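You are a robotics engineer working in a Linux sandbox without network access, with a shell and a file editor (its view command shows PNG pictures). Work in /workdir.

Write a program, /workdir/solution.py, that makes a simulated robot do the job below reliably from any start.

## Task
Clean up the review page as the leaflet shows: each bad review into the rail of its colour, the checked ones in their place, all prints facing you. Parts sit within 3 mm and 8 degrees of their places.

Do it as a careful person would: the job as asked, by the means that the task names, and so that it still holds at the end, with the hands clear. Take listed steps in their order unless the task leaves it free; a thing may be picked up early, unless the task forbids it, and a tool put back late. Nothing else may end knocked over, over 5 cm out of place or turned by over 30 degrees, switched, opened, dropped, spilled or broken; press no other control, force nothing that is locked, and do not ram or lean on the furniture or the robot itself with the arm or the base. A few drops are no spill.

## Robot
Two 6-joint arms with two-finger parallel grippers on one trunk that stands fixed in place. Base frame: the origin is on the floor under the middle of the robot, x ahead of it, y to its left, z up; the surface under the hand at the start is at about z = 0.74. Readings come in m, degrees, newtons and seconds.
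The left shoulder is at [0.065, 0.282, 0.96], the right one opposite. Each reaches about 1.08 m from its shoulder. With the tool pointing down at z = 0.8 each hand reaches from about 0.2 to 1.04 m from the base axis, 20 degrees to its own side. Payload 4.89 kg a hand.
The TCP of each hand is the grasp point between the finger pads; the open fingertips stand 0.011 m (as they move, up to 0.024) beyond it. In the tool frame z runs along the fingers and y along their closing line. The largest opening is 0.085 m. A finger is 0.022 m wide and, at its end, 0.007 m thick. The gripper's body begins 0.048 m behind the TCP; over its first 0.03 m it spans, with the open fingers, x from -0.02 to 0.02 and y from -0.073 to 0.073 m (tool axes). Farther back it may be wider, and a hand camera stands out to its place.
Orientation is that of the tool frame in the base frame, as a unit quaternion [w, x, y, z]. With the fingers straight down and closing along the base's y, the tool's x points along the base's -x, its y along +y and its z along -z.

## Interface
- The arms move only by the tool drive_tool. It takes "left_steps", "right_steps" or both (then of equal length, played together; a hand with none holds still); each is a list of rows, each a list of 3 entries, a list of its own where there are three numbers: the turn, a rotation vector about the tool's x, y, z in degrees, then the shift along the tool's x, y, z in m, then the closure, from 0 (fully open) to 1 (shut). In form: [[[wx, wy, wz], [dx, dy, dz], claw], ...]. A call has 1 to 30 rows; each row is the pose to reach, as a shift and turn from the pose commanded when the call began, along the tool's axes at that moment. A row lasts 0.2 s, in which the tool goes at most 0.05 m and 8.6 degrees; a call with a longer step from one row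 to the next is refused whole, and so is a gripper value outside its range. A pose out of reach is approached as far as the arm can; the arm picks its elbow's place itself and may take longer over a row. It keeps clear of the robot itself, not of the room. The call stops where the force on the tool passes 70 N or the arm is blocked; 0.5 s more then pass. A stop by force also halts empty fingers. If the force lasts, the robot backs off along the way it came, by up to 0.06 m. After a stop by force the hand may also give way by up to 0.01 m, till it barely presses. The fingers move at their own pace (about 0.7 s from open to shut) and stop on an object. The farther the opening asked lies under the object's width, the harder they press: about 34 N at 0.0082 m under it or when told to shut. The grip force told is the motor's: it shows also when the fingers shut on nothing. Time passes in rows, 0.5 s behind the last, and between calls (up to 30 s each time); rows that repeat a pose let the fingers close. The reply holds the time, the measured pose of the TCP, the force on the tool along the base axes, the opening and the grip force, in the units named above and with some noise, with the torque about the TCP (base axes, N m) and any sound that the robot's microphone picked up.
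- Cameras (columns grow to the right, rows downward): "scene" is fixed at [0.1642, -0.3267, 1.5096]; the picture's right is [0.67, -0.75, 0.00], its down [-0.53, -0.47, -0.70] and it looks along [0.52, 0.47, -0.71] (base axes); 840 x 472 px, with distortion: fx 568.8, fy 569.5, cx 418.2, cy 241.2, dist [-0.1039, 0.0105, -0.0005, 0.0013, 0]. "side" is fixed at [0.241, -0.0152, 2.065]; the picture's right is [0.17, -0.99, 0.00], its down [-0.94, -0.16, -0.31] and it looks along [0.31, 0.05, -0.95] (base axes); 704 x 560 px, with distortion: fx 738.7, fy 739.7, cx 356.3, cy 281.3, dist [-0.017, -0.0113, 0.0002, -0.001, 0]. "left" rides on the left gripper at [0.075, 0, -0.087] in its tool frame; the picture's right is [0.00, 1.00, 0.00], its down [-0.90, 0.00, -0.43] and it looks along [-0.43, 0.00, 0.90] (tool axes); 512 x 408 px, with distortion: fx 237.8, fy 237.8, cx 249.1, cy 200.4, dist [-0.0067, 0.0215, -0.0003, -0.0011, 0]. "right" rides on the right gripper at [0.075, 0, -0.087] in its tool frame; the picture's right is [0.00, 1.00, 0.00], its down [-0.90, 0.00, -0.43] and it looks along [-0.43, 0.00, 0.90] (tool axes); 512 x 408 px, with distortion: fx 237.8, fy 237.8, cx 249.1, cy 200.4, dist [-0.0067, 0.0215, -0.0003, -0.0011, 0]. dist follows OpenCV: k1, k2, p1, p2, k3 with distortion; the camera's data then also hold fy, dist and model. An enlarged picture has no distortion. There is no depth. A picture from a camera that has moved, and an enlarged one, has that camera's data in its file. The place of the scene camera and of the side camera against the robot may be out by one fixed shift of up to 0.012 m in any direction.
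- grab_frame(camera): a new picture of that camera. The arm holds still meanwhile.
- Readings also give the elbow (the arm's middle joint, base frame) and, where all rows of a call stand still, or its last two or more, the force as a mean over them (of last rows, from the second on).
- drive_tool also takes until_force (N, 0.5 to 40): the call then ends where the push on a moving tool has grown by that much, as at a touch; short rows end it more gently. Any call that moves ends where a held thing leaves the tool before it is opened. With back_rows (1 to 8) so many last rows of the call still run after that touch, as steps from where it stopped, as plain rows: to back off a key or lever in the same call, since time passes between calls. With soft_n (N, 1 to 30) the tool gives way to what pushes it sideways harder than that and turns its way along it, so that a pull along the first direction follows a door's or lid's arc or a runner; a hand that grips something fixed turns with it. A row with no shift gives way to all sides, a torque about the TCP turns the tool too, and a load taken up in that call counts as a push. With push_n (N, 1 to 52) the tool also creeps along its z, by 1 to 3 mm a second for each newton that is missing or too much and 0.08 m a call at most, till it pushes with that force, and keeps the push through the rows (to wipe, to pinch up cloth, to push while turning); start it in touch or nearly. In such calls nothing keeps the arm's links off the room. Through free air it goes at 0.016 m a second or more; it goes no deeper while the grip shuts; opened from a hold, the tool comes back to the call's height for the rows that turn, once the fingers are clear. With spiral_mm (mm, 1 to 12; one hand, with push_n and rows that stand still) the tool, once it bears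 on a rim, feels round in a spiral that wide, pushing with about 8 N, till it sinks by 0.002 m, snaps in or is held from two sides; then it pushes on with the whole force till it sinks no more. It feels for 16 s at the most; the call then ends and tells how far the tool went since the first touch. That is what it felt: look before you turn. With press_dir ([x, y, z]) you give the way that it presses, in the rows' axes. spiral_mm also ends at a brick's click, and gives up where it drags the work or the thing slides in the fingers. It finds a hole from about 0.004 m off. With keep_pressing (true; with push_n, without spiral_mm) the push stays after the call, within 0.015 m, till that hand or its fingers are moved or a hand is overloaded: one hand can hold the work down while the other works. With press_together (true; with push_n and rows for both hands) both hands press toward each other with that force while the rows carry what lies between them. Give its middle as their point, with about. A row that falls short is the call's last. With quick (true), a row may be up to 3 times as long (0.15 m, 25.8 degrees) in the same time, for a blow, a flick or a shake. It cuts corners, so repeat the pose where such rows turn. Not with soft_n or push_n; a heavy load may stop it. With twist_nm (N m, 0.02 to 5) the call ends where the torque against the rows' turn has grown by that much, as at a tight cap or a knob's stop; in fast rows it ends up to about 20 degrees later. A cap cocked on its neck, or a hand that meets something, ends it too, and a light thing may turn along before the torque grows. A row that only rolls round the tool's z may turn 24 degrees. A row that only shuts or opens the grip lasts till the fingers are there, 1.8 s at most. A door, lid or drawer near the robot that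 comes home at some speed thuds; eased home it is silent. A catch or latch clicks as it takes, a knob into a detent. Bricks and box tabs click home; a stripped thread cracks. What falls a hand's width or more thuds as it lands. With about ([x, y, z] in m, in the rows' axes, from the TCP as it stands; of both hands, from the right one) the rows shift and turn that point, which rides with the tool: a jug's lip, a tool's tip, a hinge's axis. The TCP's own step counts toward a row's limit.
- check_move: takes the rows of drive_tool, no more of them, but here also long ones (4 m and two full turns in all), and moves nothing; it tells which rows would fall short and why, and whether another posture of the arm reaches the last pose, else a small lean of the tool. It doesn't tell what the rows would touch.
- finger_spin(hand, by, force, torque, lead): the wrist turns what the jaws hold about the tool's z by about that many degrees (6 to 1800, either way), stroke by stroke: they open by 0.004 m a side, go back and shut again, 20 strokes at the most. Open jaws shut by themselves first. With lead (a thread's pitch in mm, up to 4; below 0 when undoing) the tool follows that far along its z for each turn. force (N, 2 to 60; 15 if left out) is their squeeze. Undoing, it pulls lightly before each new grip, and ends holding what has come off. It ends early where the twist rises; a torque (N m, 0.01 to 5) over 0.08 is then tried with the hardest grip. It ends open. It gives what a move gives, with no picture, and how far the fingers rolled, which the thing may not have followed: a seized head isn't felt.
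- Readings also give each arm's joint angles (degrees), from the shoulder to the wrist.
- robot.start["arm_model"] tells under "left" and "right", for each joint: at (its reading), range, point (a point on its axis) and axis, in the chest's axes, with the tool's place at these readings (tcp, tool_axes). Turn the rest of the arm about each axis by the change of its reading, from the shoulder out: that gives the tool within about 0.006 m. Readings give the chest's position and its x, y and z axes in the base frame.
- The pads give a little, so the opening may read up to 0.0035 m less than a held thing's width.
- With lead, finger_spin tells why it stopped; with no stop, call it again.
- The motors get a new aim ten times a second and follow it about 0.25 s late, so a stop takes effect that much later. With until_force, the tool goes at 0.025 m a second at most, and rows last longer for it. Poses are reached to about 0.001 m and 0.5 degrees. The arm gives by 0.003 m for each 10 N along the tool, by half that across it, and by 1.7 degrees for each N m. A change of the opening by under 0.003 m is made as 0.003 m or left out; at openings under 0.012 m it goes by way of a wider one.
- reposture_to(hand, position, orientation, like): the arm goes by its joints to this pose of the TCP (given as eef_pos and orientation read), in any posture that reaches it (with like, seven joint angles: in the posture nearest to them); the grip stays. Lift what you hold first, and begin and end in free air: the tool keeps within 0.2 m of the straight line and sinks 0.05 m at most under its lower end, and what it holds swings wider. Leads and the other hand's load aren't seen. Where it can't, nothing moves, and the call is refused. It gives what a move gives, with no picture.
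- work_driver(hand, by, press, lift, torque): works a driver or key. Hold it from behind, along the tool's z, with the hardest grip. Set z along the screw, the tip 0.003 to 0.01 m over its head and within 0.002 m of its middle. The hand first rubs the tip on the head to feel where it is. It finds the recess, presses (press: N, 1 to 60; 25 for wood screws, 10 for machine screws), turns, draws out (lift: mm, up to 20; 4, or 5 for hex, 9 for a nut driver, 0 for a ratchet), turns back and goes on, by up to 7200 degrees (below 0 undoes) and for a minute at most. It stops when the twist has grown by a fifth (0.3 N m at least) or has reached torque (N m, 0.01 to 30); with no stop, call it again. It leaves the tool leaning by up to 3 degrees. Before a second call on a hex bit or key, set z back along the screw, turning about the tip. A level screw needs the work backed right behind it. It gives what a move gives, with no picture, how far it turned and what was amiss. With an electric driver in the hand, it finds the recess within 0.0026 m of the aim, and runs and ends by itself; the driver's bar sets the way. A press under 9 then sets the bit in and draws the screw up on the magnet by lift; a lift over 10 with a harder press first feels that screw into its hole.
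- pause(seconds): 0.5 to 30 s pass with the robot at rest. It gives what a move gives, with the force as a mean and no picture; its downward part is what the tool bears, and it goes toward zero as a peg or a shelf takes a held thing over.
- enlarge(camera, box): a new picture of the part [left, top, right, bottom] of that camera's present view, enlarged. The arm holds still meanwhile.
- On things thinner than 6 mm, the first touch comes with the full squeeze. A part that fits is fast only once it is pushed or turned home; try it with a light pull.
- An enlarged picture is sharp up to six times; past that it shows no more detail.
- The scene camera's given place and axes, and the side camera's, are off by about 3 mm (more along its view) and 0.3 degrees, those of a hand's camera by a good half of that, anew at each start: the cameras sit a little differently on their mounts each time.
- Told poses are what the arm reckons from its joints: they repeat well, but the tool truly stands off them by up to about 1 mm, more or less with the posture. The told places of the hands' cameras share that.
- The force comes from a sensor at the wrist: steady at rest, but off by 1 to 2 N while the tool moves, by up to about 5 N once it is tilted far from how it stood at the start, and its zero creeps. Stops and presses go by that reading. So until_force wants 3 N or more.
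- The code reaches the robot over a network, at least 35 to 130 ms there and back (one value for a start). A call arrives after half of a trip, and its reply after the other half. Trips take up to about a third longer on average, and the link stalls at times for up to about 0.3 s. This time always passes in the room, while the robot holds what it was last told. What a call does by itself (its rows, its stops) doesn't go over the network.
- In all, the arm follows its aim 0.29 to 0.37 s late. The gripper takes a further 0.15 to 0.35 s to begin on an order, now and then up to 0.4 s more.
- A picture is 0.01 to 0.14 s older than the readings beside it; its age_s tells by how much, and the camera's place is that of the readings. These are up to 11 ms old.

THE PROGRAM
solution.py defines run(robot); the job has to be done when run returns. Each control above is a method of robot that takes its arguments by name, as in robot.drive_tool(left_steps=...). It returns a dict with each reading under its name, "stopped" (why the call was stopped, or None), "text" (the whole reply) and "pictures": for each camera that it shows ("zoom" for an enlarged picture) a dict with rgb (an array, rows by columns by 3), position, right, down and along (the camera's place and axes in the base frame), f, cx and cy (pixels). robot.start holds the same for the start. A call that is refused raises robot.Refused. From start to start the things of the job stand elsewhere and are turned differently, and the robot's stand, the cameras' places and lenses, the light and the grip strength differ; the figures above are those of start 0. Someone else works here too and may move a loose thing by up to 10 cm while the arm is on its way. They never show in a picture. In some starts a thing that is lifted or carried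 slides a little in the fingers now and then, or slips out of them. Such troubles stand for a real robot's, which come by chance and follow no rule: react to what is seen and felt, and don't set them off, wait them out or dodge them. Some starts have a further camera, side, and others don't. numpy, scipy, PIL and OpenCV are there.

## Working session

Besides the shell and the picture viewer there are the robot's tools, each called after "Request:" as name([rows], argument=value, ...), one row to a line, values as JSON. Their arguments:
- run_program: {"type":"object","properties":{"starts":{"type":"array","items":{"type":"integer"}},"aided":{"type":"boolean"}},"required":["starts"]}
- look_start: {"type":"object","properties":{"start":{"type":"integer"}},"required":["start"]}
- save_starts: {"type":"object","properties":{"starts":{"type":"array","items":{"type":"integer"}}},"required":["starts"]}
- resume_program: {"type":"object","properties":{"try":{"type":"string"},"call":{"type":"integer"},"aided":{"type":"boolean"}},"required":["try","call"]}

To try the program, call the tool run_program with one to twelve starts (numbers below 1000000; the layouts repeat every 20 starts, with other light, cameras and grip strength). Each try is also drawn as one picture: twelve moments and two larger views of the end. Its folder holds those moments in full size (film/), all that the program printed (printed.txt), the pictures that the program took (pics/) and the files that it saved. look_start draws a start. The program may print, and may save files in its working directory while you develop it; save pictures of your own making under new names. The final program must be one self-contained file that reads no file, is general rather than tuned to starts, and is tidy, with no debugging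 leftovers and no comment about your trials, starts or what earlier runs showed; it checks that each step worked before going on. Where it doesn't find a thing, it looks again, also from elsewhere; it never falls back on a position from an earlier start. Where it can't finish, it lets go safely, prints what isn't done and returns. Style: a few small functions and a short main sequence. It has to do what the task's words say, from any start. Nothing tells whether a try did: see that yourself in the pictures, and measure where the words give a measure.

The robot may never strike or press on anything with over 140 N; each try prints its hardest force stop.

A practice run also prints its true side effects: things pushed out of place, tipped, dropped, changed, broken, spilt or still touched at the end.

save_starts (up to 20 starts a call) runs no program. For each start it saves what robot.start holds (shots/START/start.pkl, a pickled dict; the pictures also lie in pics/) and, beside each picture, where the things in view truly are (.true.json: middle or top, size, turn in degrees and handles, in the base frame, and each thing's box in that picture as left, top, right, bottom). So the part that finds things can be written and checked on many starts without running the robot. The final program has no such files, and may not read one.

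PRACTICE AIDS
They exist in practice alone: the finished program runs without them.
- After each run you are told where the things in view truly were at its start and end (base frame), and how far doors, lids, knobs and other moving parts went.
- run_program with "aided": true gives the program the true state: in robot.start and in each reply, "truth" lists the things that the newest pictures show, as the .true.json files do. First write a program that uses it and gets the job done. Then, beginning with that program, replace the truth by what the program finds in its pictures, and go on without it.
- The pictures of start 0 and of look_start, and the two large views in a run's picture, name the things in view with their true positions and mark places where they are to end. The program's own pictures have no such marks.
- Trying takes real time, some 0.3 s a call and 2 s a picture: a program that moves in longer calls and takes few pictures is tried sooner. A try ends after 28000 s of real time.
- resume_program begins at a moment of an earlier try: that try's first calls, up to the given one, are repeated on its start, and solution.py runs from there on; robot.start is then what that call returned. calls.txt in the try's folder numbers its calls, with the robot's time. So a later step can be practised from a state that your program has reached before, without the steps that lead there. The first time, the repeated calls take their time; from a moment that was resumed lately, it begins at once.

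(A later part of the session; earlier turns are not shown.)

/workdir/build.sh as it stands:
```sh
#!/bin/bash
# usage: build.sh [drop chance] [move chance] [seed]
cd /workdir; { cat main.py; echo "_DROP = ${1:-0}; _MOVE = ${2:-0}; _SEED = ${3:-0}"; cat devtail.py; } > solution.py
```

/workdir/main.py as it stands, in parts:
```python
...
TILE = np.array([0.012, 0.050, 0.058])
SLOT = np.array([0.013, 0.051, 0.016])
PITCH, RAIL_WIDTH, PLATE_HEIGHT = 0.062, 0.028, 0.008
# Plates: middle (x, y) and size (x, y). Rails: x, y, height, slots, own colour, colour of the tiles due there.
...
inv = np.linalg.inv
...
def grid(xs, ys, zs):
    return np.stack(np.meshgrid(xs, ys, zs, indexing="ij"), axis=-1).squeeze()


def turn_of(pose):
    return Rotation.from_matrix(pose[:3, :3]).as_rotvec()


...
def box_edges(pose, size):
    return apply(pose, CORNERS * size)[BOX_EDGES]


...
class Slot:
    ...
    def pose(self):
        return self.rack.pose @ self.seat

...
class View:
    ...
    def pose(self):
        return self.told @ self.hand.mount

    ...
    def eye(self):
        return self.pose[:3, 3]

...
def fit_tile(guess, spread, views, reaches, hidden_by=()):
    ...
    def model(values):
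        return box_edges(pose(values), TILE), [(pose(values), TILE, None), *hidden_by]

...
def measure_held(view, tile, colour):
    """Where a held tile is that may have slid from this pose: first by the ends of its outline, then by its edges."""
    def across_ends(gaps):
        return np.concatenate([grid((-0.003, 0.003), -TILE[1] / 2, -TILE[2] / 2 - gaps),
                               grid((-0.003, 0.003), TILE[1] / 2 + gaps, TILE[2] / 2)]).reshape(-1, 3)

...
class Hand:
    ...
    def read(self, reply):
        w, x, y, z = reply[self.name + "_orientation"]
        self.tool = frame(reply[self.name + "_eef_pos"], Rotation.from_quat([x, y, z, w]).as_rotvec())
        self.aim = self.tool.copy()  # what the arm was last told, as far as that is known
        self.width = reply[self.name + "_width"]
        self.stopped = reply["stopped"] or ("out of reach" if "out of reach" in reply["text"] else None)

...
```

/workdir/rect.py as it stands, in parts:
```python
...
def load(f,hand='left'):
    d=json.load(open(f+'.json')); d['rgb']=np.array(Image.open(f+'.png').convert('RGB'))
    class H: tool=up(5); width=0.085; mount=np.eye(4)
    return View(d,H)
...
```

View /tmp/m.png

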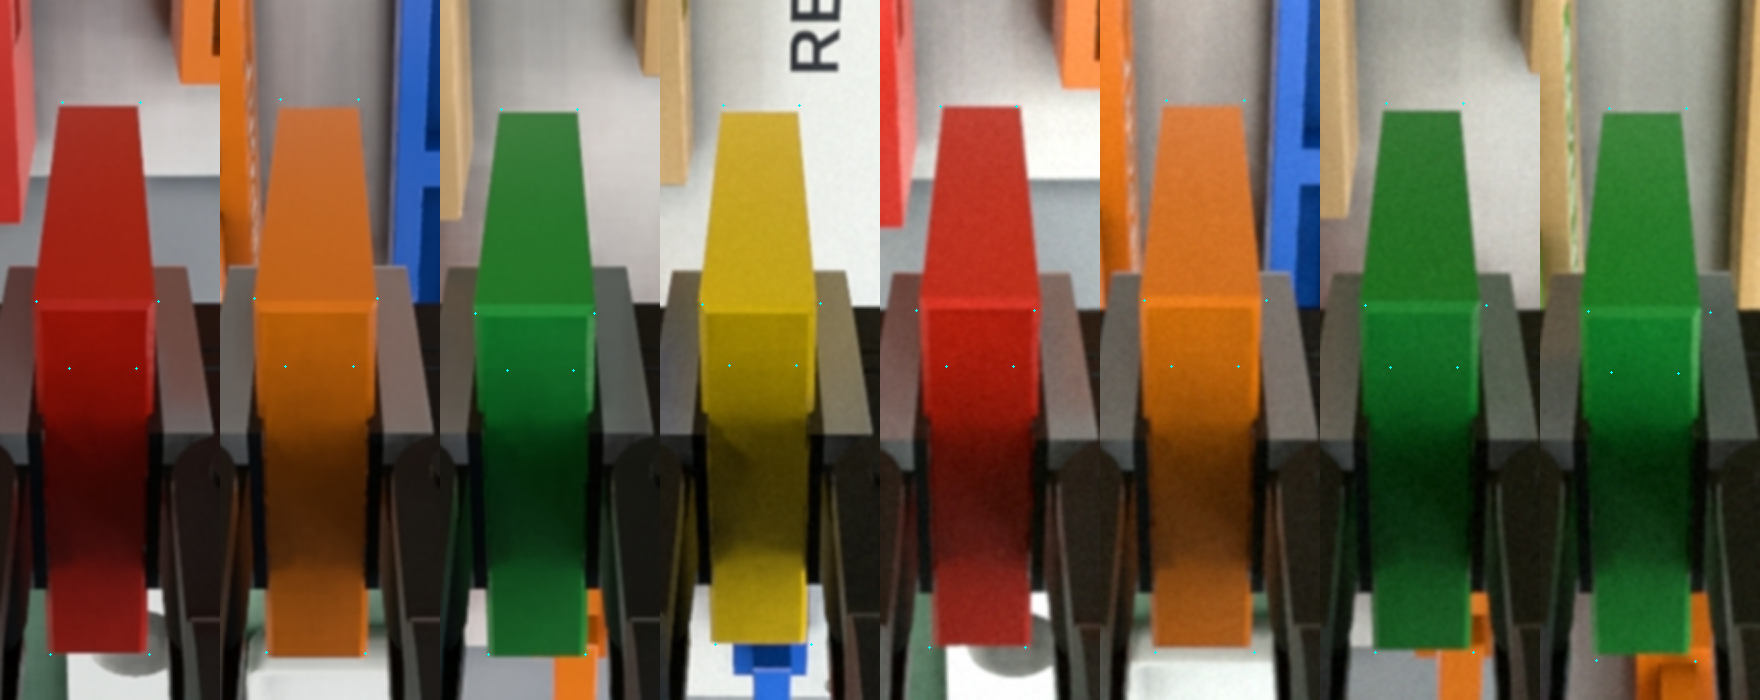

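```bash
cd /workdir && python - <<'EOF'
import re
s=open('main.py').read()
s=s.replace('''SLOT = np.array([0.013, 0.051, 0.016])
''','''TILE_OUTLINE = TILE - (0, 0.0002, 0.0014)  # the box that a tile, with its bevelled edges, looks like from a hand
SLOT = np.array([0.013, 0.051, 0.016])
''')
s=s.replace("return box_edges(pose(values), TILE), [(pose(values), TILE, None), *hidden_by]","return box_edges(pose(values), TILE_OUTLINE), [(pose(values), TILE_OUTLINE, None), *hidden_by]")
s=s.replace('''        return np.concatenate([grid((-0.003, 0.003), -TILE[1] / 2, -TILE[2] / 2 - gaps),
                               grid((-0.003, 0.003), TILE[1] / 2 + gaps, TILE[2] / 2)]).reshape(-1, 3)''','''        _, y, z = TILE_OUTLINE / 2
        return np.concatenate([grid((-0.003, 0.003), -y, -z - gaps), grid((-0.003, 0.003), y + gaps, z)]).reshape(-1, 3)''')
open('main.py','w').write(s)
EOF
cat > t_held.py <<'EOF'
import main,pickle,numpy as np,sys,io,contextlib
from main import *
class H: mount=np.eye(4)
D=pickle.load(open('/tmp/held.pkl','rb'))
for d in D: d['view'].hand=H
for shrink in ((0,0,0),(0,0.0002,0.0014),(0,0.0005,0.0014),(0,0.0005,0.001),(0,0.0002,0.001)):
    main.TILE_OUTLINE=TILE-shrink; R={}
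    for d in D:
        with contextlib.redirect_stdout(io.StringIO()): p=measure_held(d['view'],d['tile'],d['colour'])
        e=inv(d['tile'])@p
        if d['first'] and e[2,3]>-0.003: R.setdefault((d['run'][5:],d['hand']),[]).append(np.r_[e[:3,3]*1000,np.degrees(turn_of(e))[0],(p[:3,3]-d['truth']['centre'])*1000])
    print(shrink)
    if len(R)<=6:
        for k,v in R.items(): print('  ',k,len(v),np.mean(v,0).round(2),np.std(v,0).round(2))
    M=np.array([np.mean(v,0) for v in R.values()]); print('   all',M.mean(0).round(2),M.std(0).round(2))
EOF
python t_held.py; ./build.sh
```

```text
(0, 0, 0)
   ('013_start4', 'left') 11 [ 0.13  0.99 -0.5  -0.39 -0.12  0.74 -1.14] [0.18 0.62 0.57 0.3  0.28 0.2  0.45]
   ('013_start4', 'right') 3 [ 0.71  1.22 -0.97 -0.42  0.77  1.1  -1.23] [0.31 0.27 0.46 0.03 0.17 0.02 0.16]
   ('013_start9', 'left') 9 [ 0.66  1.13 -1.54 -0.28  0.88  1.56 -1.69] [0.2  0.28 0.44 0.34 0.25 0.31 0.39]
   ('013_start9', 'right') 3 [ 0.16  2.21 -1.4  -0.41 -0.02  2.46 -0.27] [0.2  0.31 1.06 0.13 0.29 0.36 0.19]
   all [ 0.41  1.39 -1.1  -0.37  0.38  1.46 -1.08] [0.27 0.48 0.41 0.06 0.45 0.64 0.51]
(0, 0.0002, 0.0014)
   ('013_start4', 'left') 11 [ 0.12  0.48  0.64 -0.56 -0.13  0.23  0.  ] [0.19 0.51 0.51 0.33 0.28 0.31 0.38]
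   ('013_start4', 'right') 3 [ 0.7   0.62  0.22 -0.61  0.76  0.5  -0.04] [0.32 0.22 0.4  0.05 0.17 0.07 0.11]
   ('013_start9', 'left') 9 [ 0.66  0.67 -0.49 -0.56  0.88  1.09 -0.64] [0.2  0.25 0.23 0.12 0.25 0.3  0.23]
   ('013_start9', 'right') 3 [ 0.16  1.62 -0.31 -0.57 -0.03  1.87  0.82] [0.19 0.34 1.   0.28 0.28 0.44 0.2 ]
   all [ 0.41  0.85  0.01 -0.58  0.37  0.92  0.04] [0.27 0.45 0.44 0.02 0.46 0.63 0.52]
(0, 0.0005, 0.0014)
   ('013_start4', 'left') 11 [ 0.12  0.21  0.95 -0.52 -0.14 -0.04  0.32] [0.19 0.52 0.55 0.33 0.28 0.27 0.4 ]
   ('013_start4', 'right') 3 [ 0.7   0.45  0.41 -0.65  0.77  0.33  0.15] [0.32 0.23 0.38 0.09 0.17 0.06 0.16]
   ('013_start9', 'left') 10 [ 0.62  0.42 -0.42 -0.43  0.93  0.81 -0.32] [0.23 0.33 0.87 0.32 0.26 0.32 0.26]
   ('013_start9', 'right') 3 [ 0.16  1.37 -0.01 -0.59 -0.02  1.62  1.13] [0.2  0.34 1.02 0.06 0.28 0.4  0.25]
   all [ 0.4   0.61  0.24 -0.55  0.38  0.68  0.32] [0.26 0.44 0.51 0.08 0.47 0.62 0.52]
(0, 0.0005, 0.001)
   ('013_start4', 'left') 11 [ 0.12  0.34  0.67 -0.43 -0.13  0.08  0.03] [0.19 0.52 0.55 0.33 0.28 0.26 0.37]
   ('013_start4', 'right') 3 [ 0.69  0.4   0.22 -0.14  0.75  0.28 -0.05] [0.33 0.44 0.5  0.54 0.18 0.17 0.23]
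   ('013_start9', 'left') 9 [ 0.67  0.52 -0.5  -0.37  0.89  0.94 -0.65] [0.2  0.25 0.23 0.28 0.25 0.3  0.27]
   ('013_start9', 'right') 3 [ 0.16  1.52 -0.33 -0.47 -0.03  1.77  0.81] [0.2  0.35 0.98 0.09 0.28 0.4  0.22]
   all [ 0.41  0.69  0.01 -0.35  0.37  0.77  0.04] [0.27 0.48 0.46 0.13 0.45 0.66 0.52]
(0, 0.0002, 0.001)
   ('013_start4', 'left') 11 [ 0.12  0.61  0.34 -0.49 -0.13  0.36 -0.3 ] [0.19 0.54 0.53 0.32 0.28 0.3  0.38]
   ('013_start4', 'right') 3 [ 0.7   0.81 -0.16 -0.57  0.77  0.68 -0.42] [0.32 0.25 0.43 0.03 0.17 0.08 0.2 ]
   ('013_start9', 'left') 9 [ 0.66  0.71 -0.69 -0.41  0.88  1.14 -0.84] [0.2  0.28 0.24 0.33 0.24 0.31 0.27]
   ('013_start9', 'right') 3 [ 0.15  1.88 -0.71 -0.69 -0.03  2.13  0.42] [0.19 0.31 1.06 0.04 0.29 0.31 0.21]
   all [ 0.41  1.   -0.31 -0.54  0.37  1.08 -0.28] [0.27 0.51 0.43 0.11 0.46 0.67 0.45]
```

Request:
run_program(starts=[5,10,11,14,15,19], aided=true)

```text
start 5: the program ran to its end; ended at 686 s after 529 calls; force stops 0; side effects: none; picture: runs/014_start5/film.png
truly, at the start (base frame, m): fake review tile middle [0.625, 0.071, 0.789], turned -90.0 degrees; spam tile middle [0.625, 0.009, 0.789], turned -90.0 degrees; complaint tile middle [0.625, -0.053, 0.789], turned -90.0 degrees; spam tile middle [0.7, 0.102, 0.811], turned -90.0 degrees; complaint tile middle [0.7, 0.04, 0.811], turned -90.0 degrees; fake review tile middle [0.7, -0.022, 0.811], turned -90.0 degrees; spam tile middle [0.7, -0.084, 0.811], turned -90.0 degrees; five-star tile middle [0.54, -0.21, 0.781], turned -96.0 degrees; four-star tile middle [0.533, -0.271, 0.781], turned -96.0 degrees; four-star tile middle [0.607, -0.217, 0.781], turned 84.0 degrees; five-star tile middle [0.601, -0.278, 0.781],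 turned -96.0 degrees; five-star tile middle [0.678, -0.193, 0.781], turned -96.0 degrees; four-star tile middle [0.672, -0.254, 0.781], turned -96.0 degrees; five-star tile middle [0.666, -0.316, 0.781], turned 84.0 degrees; tile holder middle [0.604, -0.247, 0.754], turned -96.0 degrees; leaflet middle [0.881, -0.038, 0.873], turned -90.0 degrees
truly, at the end (base frame, m): fake review tile middle [0.655, 0.217, 0.799], turned -90.0 degrees; spam tile middle [0.723, 0.186, 0.815], turned -90.0 degrees; complaint tile middle [0.587, 0.217, 0.783], turned -90.0 degrees; spam tile middle [0.723, 0.31, 0.815], turned -90.0 degrees; complaint tile middle [0.587, 0.279, 0.783], turned -90.0 degrees; fake review tile middle [0.655, 0.279, 0.799], turned -90.0 degrees; spam tile middle [0.723, 0.248, 0.815], turned -90.0 degrees; five-star tile middle [0.7, 0.102, 0.811], turned -90.0 degrees; four-star tile middle [0.625, 0.071, 0.789], turned -90.0 degrees; four-star tile middle [0.625, 0.009, 0.789], turned -90.0 degrees; five-star tile middle [0.7, 0.04, 0.811], turned -89.0 degrees; five-star tile middle [0.7, -0.022, 0.811], turned -90.0 degrees; four-star tile middle [0.625, -0.053, 0.789], turned -90.0 degrees; five-star tile middle [0.7, -0.084, 0.811], turned -90.0 degrees; caddy middle [0.57, 0.57, 0.757], turned -90.0 degrees; face plate middle [0.613, -0.685, 0.764], turned -90.0 degrees
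troubles 1 staged 0 pushes 16 cpu 34 | Done: all tiles sit in their places.

start 10: the program ran to its end; ended at 1293 s after 956 calls; force stops 0; side effects: none; picture: runs/014_start10/film.png
truly, at the start (base frame, m): fake review tile middle [0.675, 0.171, 0.789], turned -90.0 degrees; spam tile middle [0.675, 0.109, 0.789], turned -90.0 degrees; complaint tile middle [0.675, 0.047, 0.789], turned -90.0 degrees; spam tile middle [0.75, 0.202, 0.811], turned -90.0 degrees; complaint tile middle [0.75, 0.14, 0.811], turned -90.0 degrees; fake review tile middle [0.75, 0.078, 0.811], turned -90.0 degrees; spam tile middle [0.75, 0.016, 0.811], turned -90.0 degrees; five-star tile middle [0.642, -0.125, 0.781], turned -92.0 degrees; four-star tile middle [0.64, -0.187, 0.781], turned -92.0 degrees; four-star tile middle [0.71, -0.128, 0.781], turned 88.0 degrees; five-star tile middle [0.708, -0.19, 0.781], turned -92.0 degrees; five-star tile middle [0.779, -0.099, 0.781], turned -92.0 degrees; four-star tile middle [0.777, -0.161, 0.781], turned -92.0 degrees; five-star tile middle [0.774, -0.223, 0.781], turned 88.0 degrees; tile holder middle [0.709, -0.159, 0.754], turned -92.0 degrees
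truly, at the end (base frame, m): fake review tile middle [0.705, 0.317, 0.799], turned -90.0 degrees; spam tile middle [0.773, 0.348, 0.815], turned -90.0 degrees; complaint tile middle [0.637, 0.317, 0.783], turned -90.0 degrees; spam tile middle [0.957, 0.465, 0.746], turned 170.0 degrees; complaint tile middle [0.637, 0.379, 0.783], turned -91.0 degrees; fake review tile middle [0.705, 0.379, 0.799], turned -90.0 degrees; spam tile middle [0.773, 0.41, 0.815], turned -90.0 degrees; five-star tile middle [0.75, 0.202, 0.811], turned -90.0 degrees; four-star tile middle [0.675, 0.171, 0.789], turned -90.0 degrees; four-star tile middle [0.675, 0.109, 0.789], turned -90.0 degrees; five-star tile middle [0.75, 0.14, 0.811], turned -91.0 degrees; five-star tile middle [0.75, 0.078, 0.811], turned -90.0 degrees; four-star tile middle [0.675, 0.047, 0.789], turned -90.0 degrees; five-star tile middle [0.75, 0.016, 0.811], turned -90.0 degrees; face plate middle [0.663, -0.585, 0.764], turned -90.0 degrees; caddy middle [0.62, 0.67, 0.757], turned -90.0 degrees
troubles 21 staged 0 pushes 13 cpu 44 | Not done: places for tiles in red

start 11: the program ran to its end; ended at 618 s after 486 calls; force stops 0; side effects: none; picture: runs/014_start11/film.png
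truly, at the start (base frame, m): fake review tile middle [0.625, 0.121, 0.789], turned -90.0 degrees; spam tile middle [0.625, 0.059, 0.789], turned -90.0 degrees; complaint tile middle [0.625, -0.003, 0.789], turned -90.0 degrees; spam tile middle [0.7, 0.152, 0.811], turned -90.0 degrees; complaint tile middle [0.7, 0.09, 0.811], turned -90.0 degrees; fake review tile middle [0.7, 0.028, 0.811], turned -90.0 degrees; spam tile middle [0.7, -0.034, 0.811], turned -90.0 degrees; five-star tile middle [0.519, -0.171, 0.781], turned -94.0 degrees; four-star tile middle [0.515, -0.233, 0.781], turned -94.0 degrees; four-star tile middle [0.587, -0.175, 0.781], turned 86.0 degrees; five-star tile middle [0.583, -0.237, 0.781], turned -94.0 degrees; five-star tile middle [0.657, -0.149, 0.781], turned -94.0 degrees; four-star tile middle [0.652, -0.211, 0.781], turned -94.0 degrees; five-star tile middle [0.648, -0.273, 0.781], turned 86.0 degrees; tile holder middle [0.585, -0.206, 0.754], turned -94.0 degrees; face plate middle [0.613, -0.635, 0.764], turned -90.0 degrees
truly, at the end (base frame, m): fake review tile middle [0.655, 0.267, 0.799], turned -90.0 degrees; spam tile middle [0.723, 0.236, 0.815], turned -90.0 degrees; complaint tile middle [0.587, 0.267, 0.783], turned -90.0 degrees; spam tile middle [0.723, 0.36, 0.815], turned -90.0 degrees; complaint tile middle [0.587, 0.329, 0.783], turned -90.0 degrees; fake review tile middle [0.655, 0.329, 0.799], turned -90.0 degrees; spam tile middle [0.723, 0.298, 0.815], turned -90.0 degrees; five-star tile middle [0.7, 0.152, 0.811], turned -90.0 degrees; four-star tile middle [0.625, 0.121, 0.789], turned -90.0 degrees; four-star tile middle [0.625, 0.059, 0.789], turned -90.0 degrees; five-star tile middle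 [0.7, 0.09, 0.811], turned -90.0 degrees; five-star tile middle [0.7, 0.028, 0.811], turned -90.0 degrees; four-star tile middle [0.625, -0.003, 0.789], turned -90.0 degrees; five-star tile middle [0.7, -0.034, 0.811], turned -91.0 degrees; caddy middle [0.57, 0.62, 0.757], turned -90.0 degrees; face plate middle [0.613, -0.635, 0.764], turned -90.0 degrees
troubles 1 staged 0 pushes 14 cpu 30 | Done: all tiles sit in their places.

start 14: the program ran to its end; ended at 667 s after 523 calls; force stops 0; side effects: none; picture: runs/014_start14/film.png
truly, at the start (base frame, m): fake review tile middle [0.525, 0.071, 0.789], turned -90.0 degrees; spam tile middle [0.525, 0.009, 0.789], turned -90.0 degrees; complaint tile middle [0.525, -0.053, 0.789], turned -90.0 degrees; spam tile middle [0.6, 0.102, 0.811], turned -90.0 degrees; complaint tile middle [0.6, 0.04, 0.811], turned -90.0 degrees; fake review tile middle [0.6, -0.022, 0.811], turned -90.0 degrees; spam tile middle [0.6, -0.084, 0.811], turned -90.0 degrees; five-star tile middle [0.528, -0.213, 0.781], turned -92.0 degrees; four-star tile middle [0.525, -0.275, 0.781], turned -92.0 degrees; four-star tile middle [0.596, -0.216, 0.781], turned 88.0 degrees; five-star tile middle [0.593, -0.278, 0.781], turned -92.0 degrees; five-star tile middle [0.665, -0.188, 0.781], turned -92.0 degrees; four-star tile middle [0.662, -0.25, 0.781], turned -92.0 degrees; five-star tile middle [0.66, -0.312, 0.781], turned 88.0 degrees; tile holder middle [0.594, -0.247, 0.754], turned -92.0 degrees; dusting brush middle [0.655, 0.505, 0.797], turned -90.0 degrees
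truly, at the end (base frame, m): fake review tile middle [0.555, 0.217, 0.799], turned -90.0 degrees; spam tile middle [0.623, 0.186, 0.815], turned -90.0 degrees; complaint tile middle [0.487, 0.217, 0.783], turned -90.0 degrees; spam tile middle [0.623, 0.31, 0.815], turned -90.0 degrees; complaint tile middle [0.487, 0.279, 0.783], turned -90.0 degrees; fake review tile middle [0.555, 0.279, 0.799], turned -90.0 degrees; spam tile middle [0.623, 0.247, 0.815], turned -90.0 degrees; five-star tile middle [0.6, 0.102, 0.811], turned -90.0 degrees; four-star tile middle [0.525, 0.071, 0.789], turned -90.0 degrees; four-star tile middle [0.525, 0.009, 0.789], turned -90.0 degrees; five-star tile middle [0.6, 0.04, 0.811], turned -90.0 degrees; five-star tile middle [0.6, -0.022, 0.811], turned -90.0 degrees; four-star tile middle [0.525, -0.053, 0.789], turned -90.0 degrees; five-star tile middle [0.6, -0.084, 0.811], turned -90.0 degrees; caddy middle [0.47, 0.57, 0.757], turned -90.0 degrees; dusting brush middle [0.655, 0.505, 0.797], turned -90.0 degrees
troubles 1 staged 0 pushes 20 cpu 33 | Done: all tiles sit in their places.

start 15: the program ran to its end; ended at 1789 s after 1399 calls; force stops 0; side effects: none; picture: runs/014_start15/film.png
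truly, at the start (base frame, m): fake review tile middle [0.625, 0.121, 0.789], turned -90.0 degrees; spam tile middle [0.625, 0.059, 0.789], turned -90.0 degrees; complaint tile middle [0.625, -0.003, 0.789], turned -90.0 degrees; spam tile middle [0.7, 0.152, 0.811], turned -90.0 degrees; complaint tile middle [0.7, 0.09, 0.811], turned -90.0 degrees; fake review tile middle [0.7, 0.028, 0.811], turned -90.0 degrees; spam tile middle [0.7, -0.034, 0.811], turned -90.0 degrees; five-star tile middle [0.544, -0.183, 0.781], turned -88.0 degrees; four-star tile middle [0.547, -0.245, 0.781], turned -88.0 degrees; four-star tile middle [0.612, -0.18, 0.781], turned 92.0 degrees; five-star tile middle [0.615, -0.242, 0.781], turned -88.0 degrees; five-star tile middle [0.679, -0.147, 0.781], turned -88.0 degrees; four-star tile middle [0.681, -0.208, 0.781], turned -88.0 degrees; five-star tile middle [0.684, -0.27, 0.781], turned 92.0 degrees; tile holder middle [0.613, -0.211, 0.754], turned -88.0 degrees; dusting brush middle [0.755, 0.555, 0.797], turned -90.0 degrees
truly, at the end (base frame, m): fake review tile middle [0.655, 0.267, 0.799], turned -90.0 degrees; spam tile middle [0.723, 0.236, 0.815], turned -90.0 degrees; complaint tile middle [0.587, 0.267, 0.783], turned -90.0 degrees; spam tile middle [0.723, 0.36, 0.815], turned -90.0 degrees; complaint tile middle [0.587, 0.329, 0.783], turned -90.0 degrees; fake review tile middle [0.655, 0.329, 0.799], turned -90.0 degrees; spam tile middle [0.723, 0.298, 0.815], turned -90.0 degrees; five-star tile middle [0.7, 0.152, 0.811], turned -90.0 degrees; four-star tile middle [0.625, 0.121, 0.789], turned -90.0 degrees; four-star tile middle [0.625, 0.059, 0.789], turned -90.0 degrees; five-star tile middle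 [0.7, 0.09, 0.811], turned -90.0 degrees; five-star tile middle [0.7, 0.028, 0.811], turned -90.0 degrees; four-star tile middle [0.625, -0.003, 0.789], turned -90.0 degrees; five-star tile middle [0.7, -0.034, 0.811], turned -90.0 degrees; caddy middle [0.57, 0.62, 0.757], turned -90.0 degrees; face plate middle [0.613, -0.635, 0.764], turned -90.0 degrees
troubles 9 staged 0 pushes 27 cpu 170 | Not done: places for tiles in yellow

start 19: the program ran to its end; ended at 691 s after 556 calls; force stops 0; side effects: none; picture: runs/014_start19/film.png
truly, at the start (base frame, m): fake review tile middle [0.575, 0.121, 0.789], turned -90.0 degrees; spam tile middle [0.575, 0.059, 0.789], turned -90.0 degrees; complaint tile middle [0.575, -0.003, 0.789], turned -90.0 degrees; spam tile middle [0.65, 0.152, 0.811], turned -90.0 degrees; complaint tile middle [0.65, 0.09, 0.811], turned -90.0 degrees; fake review tile middle [0.65, 0.028, 0.811], turned -90.0 degrees; spam tile middle [0.65, -0.034, 0.811], turned -90.0 degrees; five-star tile middle [0.527, -0.164, 0.781], turned -95.0 degrees; four-star tile middle [0.522, -0.226, 0.781], turned -95.0 degrees; four-star tile middle [0.595, -0.17, 0.781], turned 85.0 degrees; five-star tile middle [0.589, -0.231, 0.781], turned -95.0 degrees; five-star tile middle [0.665, -0.145, 0.781], turned -95.0 degrees; four-star tile middle [0.66, -0.206, 0.781], turned -95.0 degrees; five-star tile middle [0.654, -0.268, 0.781], turned 85.0 degrees; tile holder middle [0.592, -0.201, 0.754], turned -95.0 degrees; leaflet middle [0.883, 0.027, 0.873], turned -96.0 degrees
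truly, at the end (base frame, m): fake review tile middle [0.605, 0.267, 0.799], turned -90.0 degrees; spam tile middle [0.673, 0.236, 0.815], turned -91.0 degrees; complaint tile middle [0.537, 0.267, 0.783], turned -90.0 degrees; spam tile middle [0.673, 0.36, 0.815], turned -91.0 degrees; complaint tile middle [0.537, 0.329, 0.783], turned -90.0 degrees; fake review tile middle [0.605, 0.329, 0.799], turned -90.0 degrees; spam tile middle [0.673, 0.298, 0.815], turned -90.0 degrees; five-star tile middle [0.65, 0.152, 0.811], turned -90.0 degrees; four-star tile middle [0.575, 0.121, 0.789], turned -90.0 degrees; four-star tile middle [0.575, 0.059, 0.789], turned -90.0 degrees; five-star tile middle [0.65, 0.09, 0.811], turned -90.0 degrees; five-star tile middle [0.65, 0.028, 0.811], turned -90.0 degrees; four-star tile middle [0.575, -0.003, 0.789], turned -90.0 degrees; five-star tile middle [0.565, -0.096, 0.754], turned 88.0 degrees; caddy middle [0.52, 0.62, 0.757], turned -90.0 degrees; face plate middle [0.563, -0.635, 0.764], turned -90.0 degrees
troubles 8 staged 0 pushes 17 cpu 49 | Not done: places for tiles in green
```

```bash
cd /workdir && for s in 5 11 14 19 10; do echo == $s; grep -v "pic " runs/014_start$s/out.txt | grep -E -B1 "##|Trouble|strays|loose|contrasts|plans|turn|stand|stood" | cut -c1-220 | head -48; done
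```

```text
== 5
  relocate page [-1.27  0.17] -0.1 0.75
   ## call 91 heard: thud
   ## call 91 stopped in row 9 (left hand): the held thing left the tool; the commanded pose is now the measured one
Trouble: the left arm's move ended early: stopped in row 9 (left hand): the held thing left the tool; the commanded pose is now the measured one
  strays red [(85)]
  loose red [0.697 0.318 0.764] [0.692  0.3086 0.7764] [[-1.0, 0.01, -0.0], [-0.01, -1.0, -0.0], [-0.0, -0.0, 1.0]] 0.62 0.98 [ 0.1 -0.7  0.3] [ 3.6 -1.2  0.1]
  contrasts [ nan  nan 0.07 1.15]
  plans 6
  turn -23 0.05 0 15 [-0.001  0.     0.004]
  stand [0.562 0.01  0.78 ] 0 15
  stood [-0.3  0.1  0.4] 0.0502
  strays red [(78)]
  loose red [0.567 0.023 0.764] [0.5627 0.0114 0.7769] [[1.0, 0.0, 0.01], [-0.0, 1.0, -0.0], [-0.01, 0.0, 1.0]] 0.94 0.98 [-0.5  0.5  1. ] [ 0.   0.5 -0.8]
  contrasts [1.04 0.03  nan  nan]
  plans 24
  turn -23 0.012 -90 0 [-0.    -0.     0.026]
  stand [ 0.563 -0.095  0.802] -120 0
  stood [-0.7 -0.   1. ] 0.0119
  strays red [(66)]
  loose red [ 0.566 -0.087  0.764] [ 0.5628 -0.0956  0.7768] [[0.86, -0.51, 0.0], [0.51, 0.86, -0.0], [-0.0, 0.0, 1.0]] 0.94 1.0 [-0.1 -0.4  0.8] [-0.8  0.3 -0.6]
  contrasts [1.04 0.03  nan  nan]
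--
  relocate holder [0.55 0.71] -5.86 0.88
  stand [0.563 0.011 0.795] 60 0
  stood [0.3 0.2 0.8] 0.0119
  strays green [(56)]
  loose green [0.568 0.023 0.764] [0.5646 0.0119 0.7769] [[-0.87, 0.5, -0.0], [0.5, 0.87, -0.0], [0.0, -0.01, -1.0]] 0.81 0.95 [ 0.3 -0.  -1.5] [ 1.9  0.  -0.1]
  contrasts [ nan  nan 1.45 0.03]
--
  relocate holder [-0.1   1.07] -5.65 0.89
  stand [0.565 0.009 0.795] 60 0
  stood [0.2 0.1 7.5] 0.0119
  strays yellow [(81), (15), (7), (2)]
  loose yellow [0.57  0.018 0.764] [0.5666 0.0103 0.7767] [[0.87, -0.49, 0.0], [-0.49, -0.87, 0.0], [0.0, -0.0, -1.0]] 0.96 0.98 [-0.4  0.2 -1.1] [-0.1 -0.4 -0.2]
  contrasts [0.03 0.85  nan  nan]
== 11
  relocate holder [ 0.53 -1.3 ] -3.61 0.77
  stand [0.562 0.06  0.796] 60 0
  stood [-0.2 -0.3  6.1] 0.0121
  strays green [(50)]
  loose green [0.565 0.07  0.765] [0.5606 0.0589 0.7775] [[0.87, -0.49, 0.0], [0.49, 0.87, -0.0], [-0.0, 0.0, 1.0]] 0.78 0.99 [0.  0.1 1.4] [0.7 0.4 0.2]
  contrasts [1.48 0.04  nan  nan]
--
  relocate holder [-0.26  0.15] -3.69 0.83
  stand [0.563 0.058 0.796] 60 0
  stood [ 0.5 -0.2  0.3] 0.0121
  strays yellow [(80), (2), (1)]
  loose yellow [0.566 0.066 0.765] [0.5627 0.0574 0.7777] [[-0.87, 0.5, -0.0], [-0.5, -0.87, 0.0], [-0.0, 0.0, 1.0]] 0.95 0.98 [ 0.5 -0.3  1. ] [-1.7  0.   0.5]
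  contrasts [ nan  nan 0.03 0.83]
--
  relocate holder [-0.32 -0.3 ] -3.58 0.86
   ## call 422 heard: thud
   ## call 422 stopped in row 11 (right hand): the held thing left the tool; the commanded pose is now the measured one
Trouble: the right arm's move ended early: stopped in row 11 (right hand): the held thing left the tool; the commanded pose is now the measured one
  strays yellow [(84), (2), (1), (1)]
  loose yellow [ 0.604 -0.019  0.765] [ 0.5982 -0.0245  0.7778] [[-1.0, 0.01, -0.0], [-0.01, -1.0, 0.0], [-0.0, 0.0, 1.0]] 0.91 0.99 [0.9 0.1 1. ] [ 0.1 -1.  -0.2]
  contrasts [ nan  nan 0.03 0.82]
  plans 34
  turn -28 0.012 89 0 [-0.    -0.     0.024]
  stand [0.563 0.004 0.801] 90 0
  stood [-0.  -0.4  0.9] 0.0121
  strays yellow [(79), (2), (1)]
  loose yellow [0.567 0.011 0.765] [0.5623 0.0027 0.7777] [[-1.0, -0.0, -0.01], [0.0, -1.0, 0.0], [-0.01, 0.0, 1.0]] 0.96 0.99 [ 1.2 -0.4  0.9] [ 0.  -1.6  0.4]
  contrasts [ nan  nan 0.03 0.84]
== 14
  relocate holder [-0.38  0.65] -2.46 0.82
  stand [0.463 0.01  0.796] 60 0
  stood [0.4 0.6 0.5] 0.012
  strays green [(56)]
  loose green [0.467 0.022 0.764] [0.4639 0.0122 0.7773] [[-0.87, 0.5, -0.0], [0.5, 0.87, 0.0], [0.0, -0.0, -1.0]] 0.74 0.97 [-0.9 -0.   0.8] [ 3.6 -0.6  2.6]
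  contrasts [ nan  nan 1.43 0.03]
--
  above 0.44
Trouble: the yellow tile doesn't sit right
  strays yellow [(144), (129)]
  loose yellow [0.606 0.019 0.764] [0.603  0.0451 0.7867] [[0.98, -0.03, -0.2], [0.2, 0.1, 0.98], [-0.01, -0.99, 0.1]] 0.09 0.73 [-0.6  1.8 -0.3] [ 0.9  0.2 -0.9]
  loose yellow [0.531 0.082 0.764] [0.5255 0.0715 0.7891] [[1.0, -0.0, -0.01], [0.0, 1.0, 0.0], [0.01, -0.0, 1.0]] 0.43 1.0 [0.7 0.9 0.3] [ 3.7 -2.3 -0.8]
  contrasts [0.78  nan  nan  nan]
--
  relocate holder [0.52 0.69] -2.32 0.86
  stand [0.464 0.01  0.796] 60 0
  stood [ 0.3 -0.2  0.6] 0.012
  strays yellow [(145), (92), (9), (4)]
  loose yellow [0.614 0.013 0.764] [0.5976 0.055  0.778 ] [[0.89, -0.0, -0.45], [-0.45, -0.0, -0.89], [-0.0, 1.0, -0.0]] 0.13 0.9 [0.4 2.7 0. ] [1.6 4.6 5.5]
  loose yellow [0.469 0.021 0.764] [0.4652 0.0116 0.7774] [[-0.87, 0.5, -0.01], [-0.5, -0.87, 0.0], [-0.0, 0.0, 1.0]] 0.8 1.0 [ 0.1 -0.1  0.7] [-0.3 -0.9 -0.4]
  contrasts [ nan  nan 0.03 0.72]
== 19
  relocate holder [1.12 0.99] -5.09 0.82
  stand [0.513 0.059 0.796] 60 0
   ## call 338 heard: thud
   ## call 338 stopped in row 20 (right hand): the held thing left the tool; the commanded pose is now the measured one
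Trouble: the right arm's move ended early: stopped in row 20 (right hand): the held thing left the tool; the commanded pose is now the measured one
  strays green [(167), (19)]
  loose green [ 0.577 -0.096  0.765] [ 0.5661 -0.095   0.7543] [[-0.01, -0.02, -1.0], [-0.04, -1.0, 0.02], [-1.0, 0.04, 0.01]] 0.77 0.86 [ 0.7  0.6 -0.1] [  0.3   1.6 -10.9]
  contrasts [1.22 0.01  nan  nan]
  plans 0
Trouble: the loose tile can't be gripped where it lies
  strays green [(142), (16), (1), (1)]
  loose green [ 0.581 -0.098  0.765] [ 0.5656 -0.0952  0.754 ] [[0.01, -0.0, -1.0], [0.03, 1.0, -0.0], [1.0, -0.03, 0.01]] 0.75 0.86 [ 0.7  0.1 -0.6] [-1.  -1.2 -0. ]
  contrasts [0.03 1.25  nan  nan]
  plans 0
Trouble: the loose tile can't be gripped where it lies
  strays green [(152), (7)]
  loose green [ 0.578 -0.098  0.765] [ 0.566  -0.095   0.7544] [[-0.01, -0.01, -1.0], [0.04, 1.0, -0.01], [1.0, -0.04, -0.01]] 0.75 0.86 [ 1.4 -0.1 -0.6] [-0.4 -2.1  5.3]
  contrasts [0.01 1.21  nan  nan]
  plans 0
Trouble: the loose tile can't be gripped where it lies
  strays green [(162), (1), (1)]
  loose green [ 0.578 -0.099  0.765] [ 0.5652 -0.0953  0.754 ] [[0.02, -0.0, -1.0], [0.04, 1.0, -0.0], [1.0, -0.04, 0.02]] 0.79 0.88 [ 0.3 -0.5 -1.2] [-0.7  2.7  4.8]
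  contrasts [0.02 1.24  nan  nan]
  plans 0
Trouble: the loose tile can't be gripped where it lies
  strays green [(157), (5), (1)]
  loose green [ 0.578 -0.099  0.765] [ 0.5659 -0.0951  0.7545] [[0.01, -0.0, -1.0], [0.04, 1.0, -0.0], [1.0, -0.04, 0.01]] 0.77 0.93 [ 0.5  0.2 -0.6] [ 1.1 -0.7  3.8]
  contrasts [0.01 1.2   nan  nan]
  plans 0
Trouble: the loose tile can't be gripped where it lies
  strays green [(158), (6), (1)]
  loose green [ 0.578 -0.099  0.765] [ 0.5653 -0.0952  0.754 ] [[0.01, -0.0, -1.0], [-0.04, -1.0, 0.0], [-1.0, 0.04, -0.01]] 0.82 0.89 [0.2 0.1 0.3] [ 1.7  0.2 -7.4]
  contrasts [1.23 0.03  nan  nan]
  plans 0
Trouble: the loose tile can't be gripped where it lies
  strays green [(134), (16), (1), (1)]
  loose green [ 0.581 -0.099  0.765] [ 0.5656 -0.0951  0.7544] [[0.01, -0.01, -1.0], [0.04, 1.0, -0.01], [1.0, -0.04, 0.02]] 0.77 0.93 [-0.4  0.1 -0.1] [1.5 1.1 5.4]
  contrasts [0.01 1.19  nan  nan]
  plans 0
Trouble: the loose tile can't be gripped where it lies
--
  relocate holder [0.05 0.42] -5.1 0.79
  stand [0.514 0.06  0.795] 60 1
  stood [ 0.2  0.2 -0. ] 0.0121
  strays yellow [(83), (9), (5), (4)]
  loose yellow [0.519 0.069 0.765] [0.5155 0.0604 0.778 ] [[0.87, -0.5, 0.02], [0.5, 0.87, 0.01], [-0.02, 0.0, 1.0]] 0.96 0.86 [-0.  -0.2  1. ] [1.9 0.2 0.1]
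  contrasts [0.65 0.02 0.04 0.03]
== 10
  held [0.  0.5 0.5] 0.99 [0.8 0.5 0.4] [-0.6  0.   0. ] 1.0
   ## call 94 stopped in row 4 (left hand): the held thing left the tool; the commanded pose is now the measured one
Trouble: the left arm's move ended early: stopped in row 4 (left hand): the held thing left the tool; the commanded pose is now the measured one
  strays red []
Trouble: neither arm reaches there
  strays red []
  strays red []
  strays red []
  strays red []
  strays red []
Trouble: neither arm reaches there
  strays red []
  strays red []
  strays red []
  strays red []
  strays red []
Trouble: neither arm reaches there
  strays red []
  strays red []
  strays red []
  strays red []
Trouble: neither arm reaches there
  strays red []
  strays red []
  strays red []
  strays red []
  strays red []
  strays red []
  strays red []
  strays red []
Trouble: a red tile can't be found
--
  above 0.0
  strays red []
  strays red []
  strays red []
  strays red []
  strays red []
  strays red []
  strays red []
  strays red []
Trouble: a red tile can't be found
  strays red []
  strays red []
  strays red []
  strays red []
  strays red []
  strays red []
```

```bash
cd /workdir && grep -v "pic " runs/014_start15/out.txt | tail -n +120 | grep -E "##|Trouble|strays|loose|contrasts|plans|turn|stand|stood|above|read" | cut -c1-220 | head -70
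```

```text
read page [0.    0.031] green 1.504
  above 0.0
read page [ 0.    -0.031] green 1.43
  above 0.0
read page [ 0.    -0.093] green 1.365
  above 0.0
read page [-0.075  0.062] yellow 0.851
  above 0.66
Trouble: the yellow tile doesn't sit right
  strays yellow [(145), (136), (20), (5)]
  loose yellow [0.707 0.078 0.765] [0.7069 0.0953 0.7835] [[1.0, -0.03, -0.07], [0.08, 0.31, 0.95], [-0.01, -0.95, 0.32]] 0.09 0.76 [ 0.5 -1.2 -0.9] [-0.2 -2.2  0.5]
  loose yellow [0.632 0.131 0.765] [0.626 0.121 0.789] [[1.0, -0.0, -0.0], [0.0, 1.0, -0.0], [0.0, 0.0, 1.0]] 0.43 1.0 [ 1.1  0.  -0.1] [-2.4 -0.8 -0.6]
  contrasts [0.7 nan nan nan]
read page [-0.075  0.   ] yellow 0.803
  above 0.51
Trouble: the yellow tile doesn't sit right
  strays yellow [(154), (138), (1)]
  loose yellow [0.705 0.066 0.765] [0.6993 0.0783 0.7726] [[0.96, 0.0, 0.29], [-0.29, 0.0, 0.96], [0.0, -1.0, 0.0]] 0.08 1.0 [ 0.2 -3.3  0. ] [-0.3 -0.6  0.6]
  loose yellow [0.632 0.068 0.765] [0.6259 0.0567 0.7842] [[0.93, -0.07, -0.37], [0.37, -0.03, 0.93], [-0.08, -1.0, 0.0]] 0.36 0.36 [-0.2 -1.9  2.9] [-5.  -3.8 -4.6]
  strays yellow [(160), (112), (41)]
  loose yellow [0.632 0.048 0.765] [0.6295 0.0602 0.7911] [[0.96, -0.14, -0.25], [0.27, 0.72, 0.63], [0.09, -0.68, 0.73]] 0.38 0.34 [ 0.9 -0.9 -0.8] [-1.3 -2.  -1.1]
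  loose yellow [0.705 0.096 0.765] [0.6983 0.076  0.7722] [[-0.97, -0.0, -0.24], [-0.24, 0.0, 0.97], [0.0, 1.0, -0.0]] 0.07 1.0 [ 0.4 -4.3 -0.1] [ 1.  -2.3 -1.4]
  strays yellow [(141), (109), (12), (4)]
  loose yellow [0.632 0.068 0.765] [0.6272 0.0624 0.7948] [[0.94, 0.04, -0.34], [-0.34, 0.02, -0.94], [-0.03, 1.0, 0.04]] 0.36 0.45 [-1.1 -1.3  2.2] [ 2.5 -1.3  5.6]
  loose yellow [0.703 0.074 0.765] [0.6968 0.0985 0.7733] [[-0.98, 0.0, -0.17], [-0.17, -0.0, 0.98], [0.0, 1.0, 0.0]] 0.07 0.58 [ 0.5 -1.5 -0. ] [ 0.2  1.8 -0.7]
  strays yellow [(205), (113), (37), (2)]
  loose yellow [0.632 0.048 0.765] [0.6254 0.0617 0.7873] [[-0.95, 0.0, 0.32], [0.32, -0.0, 0.95], [0.0, 1.0, 0.0]] 0.36 0.42 [ 1.8 -1.1  2. ] [ 0.5 -0.4  3.6]
  loose yellow [0.705 0.094 0.765] [0.6931 0.0819 0.775 ] [[1.0, -0.0, -0.01], [0.01, 0.0, 1.0], [-0.0, -1.0, 0.0]] 0.11 0.78 [ 0.4 -4.4 -0.4] [4.9 0.5 1.5]
  strays yellow [(3)]
  strays yellow [(90), (48), (14), (2)]
  loose yellow [0.63  0.003 0.765] [0.6258 0.0568 0.788 ] [[-1.0, -0.0, 0.04], [-0.02, 0.91, -0.42], [-0.04, -0.42, -0.91]] 0.4 0.49 [ 0.4 -0.4 -1.6] [ 6.7 -7.4  2.3]
  loose yellow [0.701 0.041 0.765] [0.6915 0.0545 0.7797] [[1.0, -0.0, -0.07], [0.07, -0.19, 0.98], [-0.02, -0.98, -0.19]] 0.09 0.63 [-0.7  1.  -1. ] [3.1 0.3 1.2]
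  strays yellow [(123), (36), (9), (8)]
  loose yellow [0.633 0.081 0.765] [0.6285 0.0583 0.8045] [[-0.99, -0.04, 0.16], [0.17, -0.22, 0.96], [0.0, 0.98, 0.22]] 0.4 0.32 [0.6 0.4 0.7] [-2.5  1.9 -2.8]
  loose yellow [0.706 0.096 0.765] [0.6922 0.0839 0.771 ] [[1.0, -0.0, -0.04], [0.0, 1.0, 0.0], [0.04, -0.0, 1.0]] 0.1 0.7 [-0.2 -2.4 -0.4] [-4.3 -0.4 -0.2]
  strays yellow [(25), (21), (20), (9)]
Trouble: neither arm reaches there
  strays yellow [(140), (138), (5)]
  loose yellow [0.705 0.061 0.765] [0.6977 0.0651 0.7736] [[0.98, -0.02, 0.21], [-0.21, -0.07, 0.98], [-0.01, -1.0, -0.08]] 0.08 0.79 [-0.4 -2.7 -0.2] [ 3.3 -1.   1. ]
  loose yellow [0.632 0.067 0.765] [0.6258 0.0608 0.7875] [[-0.96, 0.01, 0.28], [0.28, 0.01, 0.96], [0.01, 1.0, -0.01]] 0.36 0.37 [1.9 0.8 0.3] [-1.1  0.5 -0.3]
  strays yellow [(164), (118), (41), (2)]
  loose yellow [0.632 0.049 0.765] [0.6271 0.0616 0.7871] [[0.97, 0.01, -0.23], [0.23, -0.01, 0.97], [0.0, -1.0, -0.01]] 0.36 0.41 [ 0.6 -0.9 -1.1] [ 0.4 -0.5  2.1]
  loose yellow [0.705 0.098 0.765] [0.7006 0.057  0.7732] [[-0.94, 0.0, -0.34], [-0.34, 0.0, 0.94], [0.0, 1.0, -0.0]] 0.09 0.77 [ 0.6 -3.6 -0.2] [ 0.5  2.5 -1.2]
  strays yellow [(140), (105), (16), (2)]
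  loose yellow [0.632 0.07  0.765] [0.628  0.0575 0.7927] [[0.95, 0.02, -0.3], [-0.26, 0.54, -0.8], [0.15, 0.84, 0.52]] 0.35 0.4 [ 0.1 -0.4 -0.9] [-0.3  1.1  1.8]
  loose yellow [0.703 0.08  0.765] [0.6916 0.0795 0.7823] [[-1.0, -0.0, 0.09], [0.09, 0.08, 0.99], [-0.01, 1.0, -0.08]] 0.08 0.64 [ 1.5  1.9 -4.2] [-6.8  1.   2.5]
  strays yellow [(170), (125), (58), (7)]
  loose yellow [0.632 0.048 0.765] [0.6296 0.0597 0.7912] [[0.96, -0.14, -0.24], [0.27, 0.72, 0.64], [0.08, -0.68, 0.73]] 0.39 0.37 [ 1.3 -0.9 -1.2] [-1.6 -0.4 -1.1]
  loose yellow [0.704 0.064 0.765] [0.6942 0.0492 0.7712] [[-0.99, -0.01, -0.15], [-0.01, 1.0, 0.01], [0.15, 0.01, -0.99]] 0.08 0.41 [1.6 0.1 0.3] [-1.1 -1.9  0.3]
Trouble: neither arm reaches there
  strays yellow [(139), (119), (15), (11)]
  loose yellow [0.632 0.067 0.765] [0.6281 0.0614 0.7996] [[0.98, 0.01, -0.19], [0.19, -0.04, 0.98], [0.0, -1.0, -0.04]] 0.39 0.46 [-1.5  1.3 -2.7] [-3.9  2.6  0.7]
  loose yellow [0.706 0.055 0.765] [0.6978 0.05   0.7765] [[0.98, -0.0, 0.19], [-0.19, 0.0, 0.98], [-0.0, -1.0, 0.0]] 0.07 0.84 [-0.4 -0.5 -0. ] [3.  0.6 0.5]
  strays yellow [(163), (132), (44), (4)]
  loose yellow [0.632 0.049 0.765] [0.625  0.0618 0.788 ] [[0.95, 0.01, -0.32], [-0.32, 0.01, -0.95], [-0.0, 1.0, 0.01]] 0.37 0.43 [-1.9 -0.3 -0.1] [-1.7  1.7  3.2]
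  loose yellow [0.706 0.058 0.765] [0.696  0.0784 0.7777] [[0.99, 0.04, 0.1], [-0.11, 0.14, 0.98], [0.02, -0.99, 0.14]] 0.07 0.62 [-0.2 -0.5  1.1] [-0.3  1.5  0.9]
  strays yellow [(143), (70), (28), (12)]
  loose yellow [0.632 0.07  0.765] [0.6261 0.056  0.7873] [[0.96, -0.01, -0.27], [-0.27, -0.01, -0.96], [0.01, 1.0, -0.01]] 0.36 0.43 [-1.3 -0.2 -1. ] [-0.3 -0.7  0.6]
  loose yellow [0.702 0.094 0.765] [0.6929 0.1    0.7747] [[-1.0, 0.0, 0.01], [0.01, 0.01, 1.0], [0.0, 1.0, -0.01]] 0.11 0.79 [-0.6 -2.5  0.2] [-4.1 -0.1 -2.8]
  strays yellow [(182), (133), (28), (12)]
  loose yellow [0.632 0.052 0.765] [0.6309 0.0573 0.792 ] [[0.96, -0.18, -0.21], [0.28, 0.73, 0.63], [0.04, -0.66, 0.75]] 0.37 0.41 [ 2.5 -1.2 -0.3] [-0.4 -4.8 -1.7]
  loose yellow [0.704 0.068 0.765] [0.7022 0.0743 0.7791] [[-0.92, 0.0, -0.39], [-0.39, -0.0, 0.92], [0.0, 1.0, 0.0]] 0.08 0.83 [ 0.8 -1.  -0. ] [ 1.1  1.1 -0.7]
  strays yellow [(2), (1)]
Trouble: neither arm reaches there
  strays yellow [(137), (121), (4), (4)]
  loose yellow [0.632 0.067 0.765] [0.6297 0.0613 0.7951] [[0.96, -0.08, -0.26], [0.26, 0.59, 0.76], [0.09, -0.8, 0.59]] 0.37 0.4 [ 1.2 -0.1 -0.1] [ 0.  -1.9 -1.6]
  loose yellow [0.706 0.052 0.765] [0.694  0.0366 0.7826] [[1.0, 0.0, 0.01], [-0.01, -0.01, 1.0], [0.0, -1.0, -0.01]] 0.08 0.83 [0.1 3.2 1.3] [ 1.2  0.5 -1.1]
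  strays yellow [(166), (143), (2), (1)]
  loose yellow [0.632 0.049 0.765] [0.6277 0.0615 0.7938] [[0.91, -0.02, -0.41], [-0.41, 0.0, -0.91], [0.02, 1.0, -0.01]] 0.38 0.59 [-0.9  1.7  1.8] [-5.2 -0.2  9.8]
  loose yellow [0.705 0.066 0.765] [0.6932 0.0644 0.7746] [[-1.0, -0.0, 0.0], [-0.0, -0.0, -1.0], [0.0, -1.0, 0.0]] 0.09 0.82 [-0.7  0.1  0. ] [-2.7  0.7  2. ]
```

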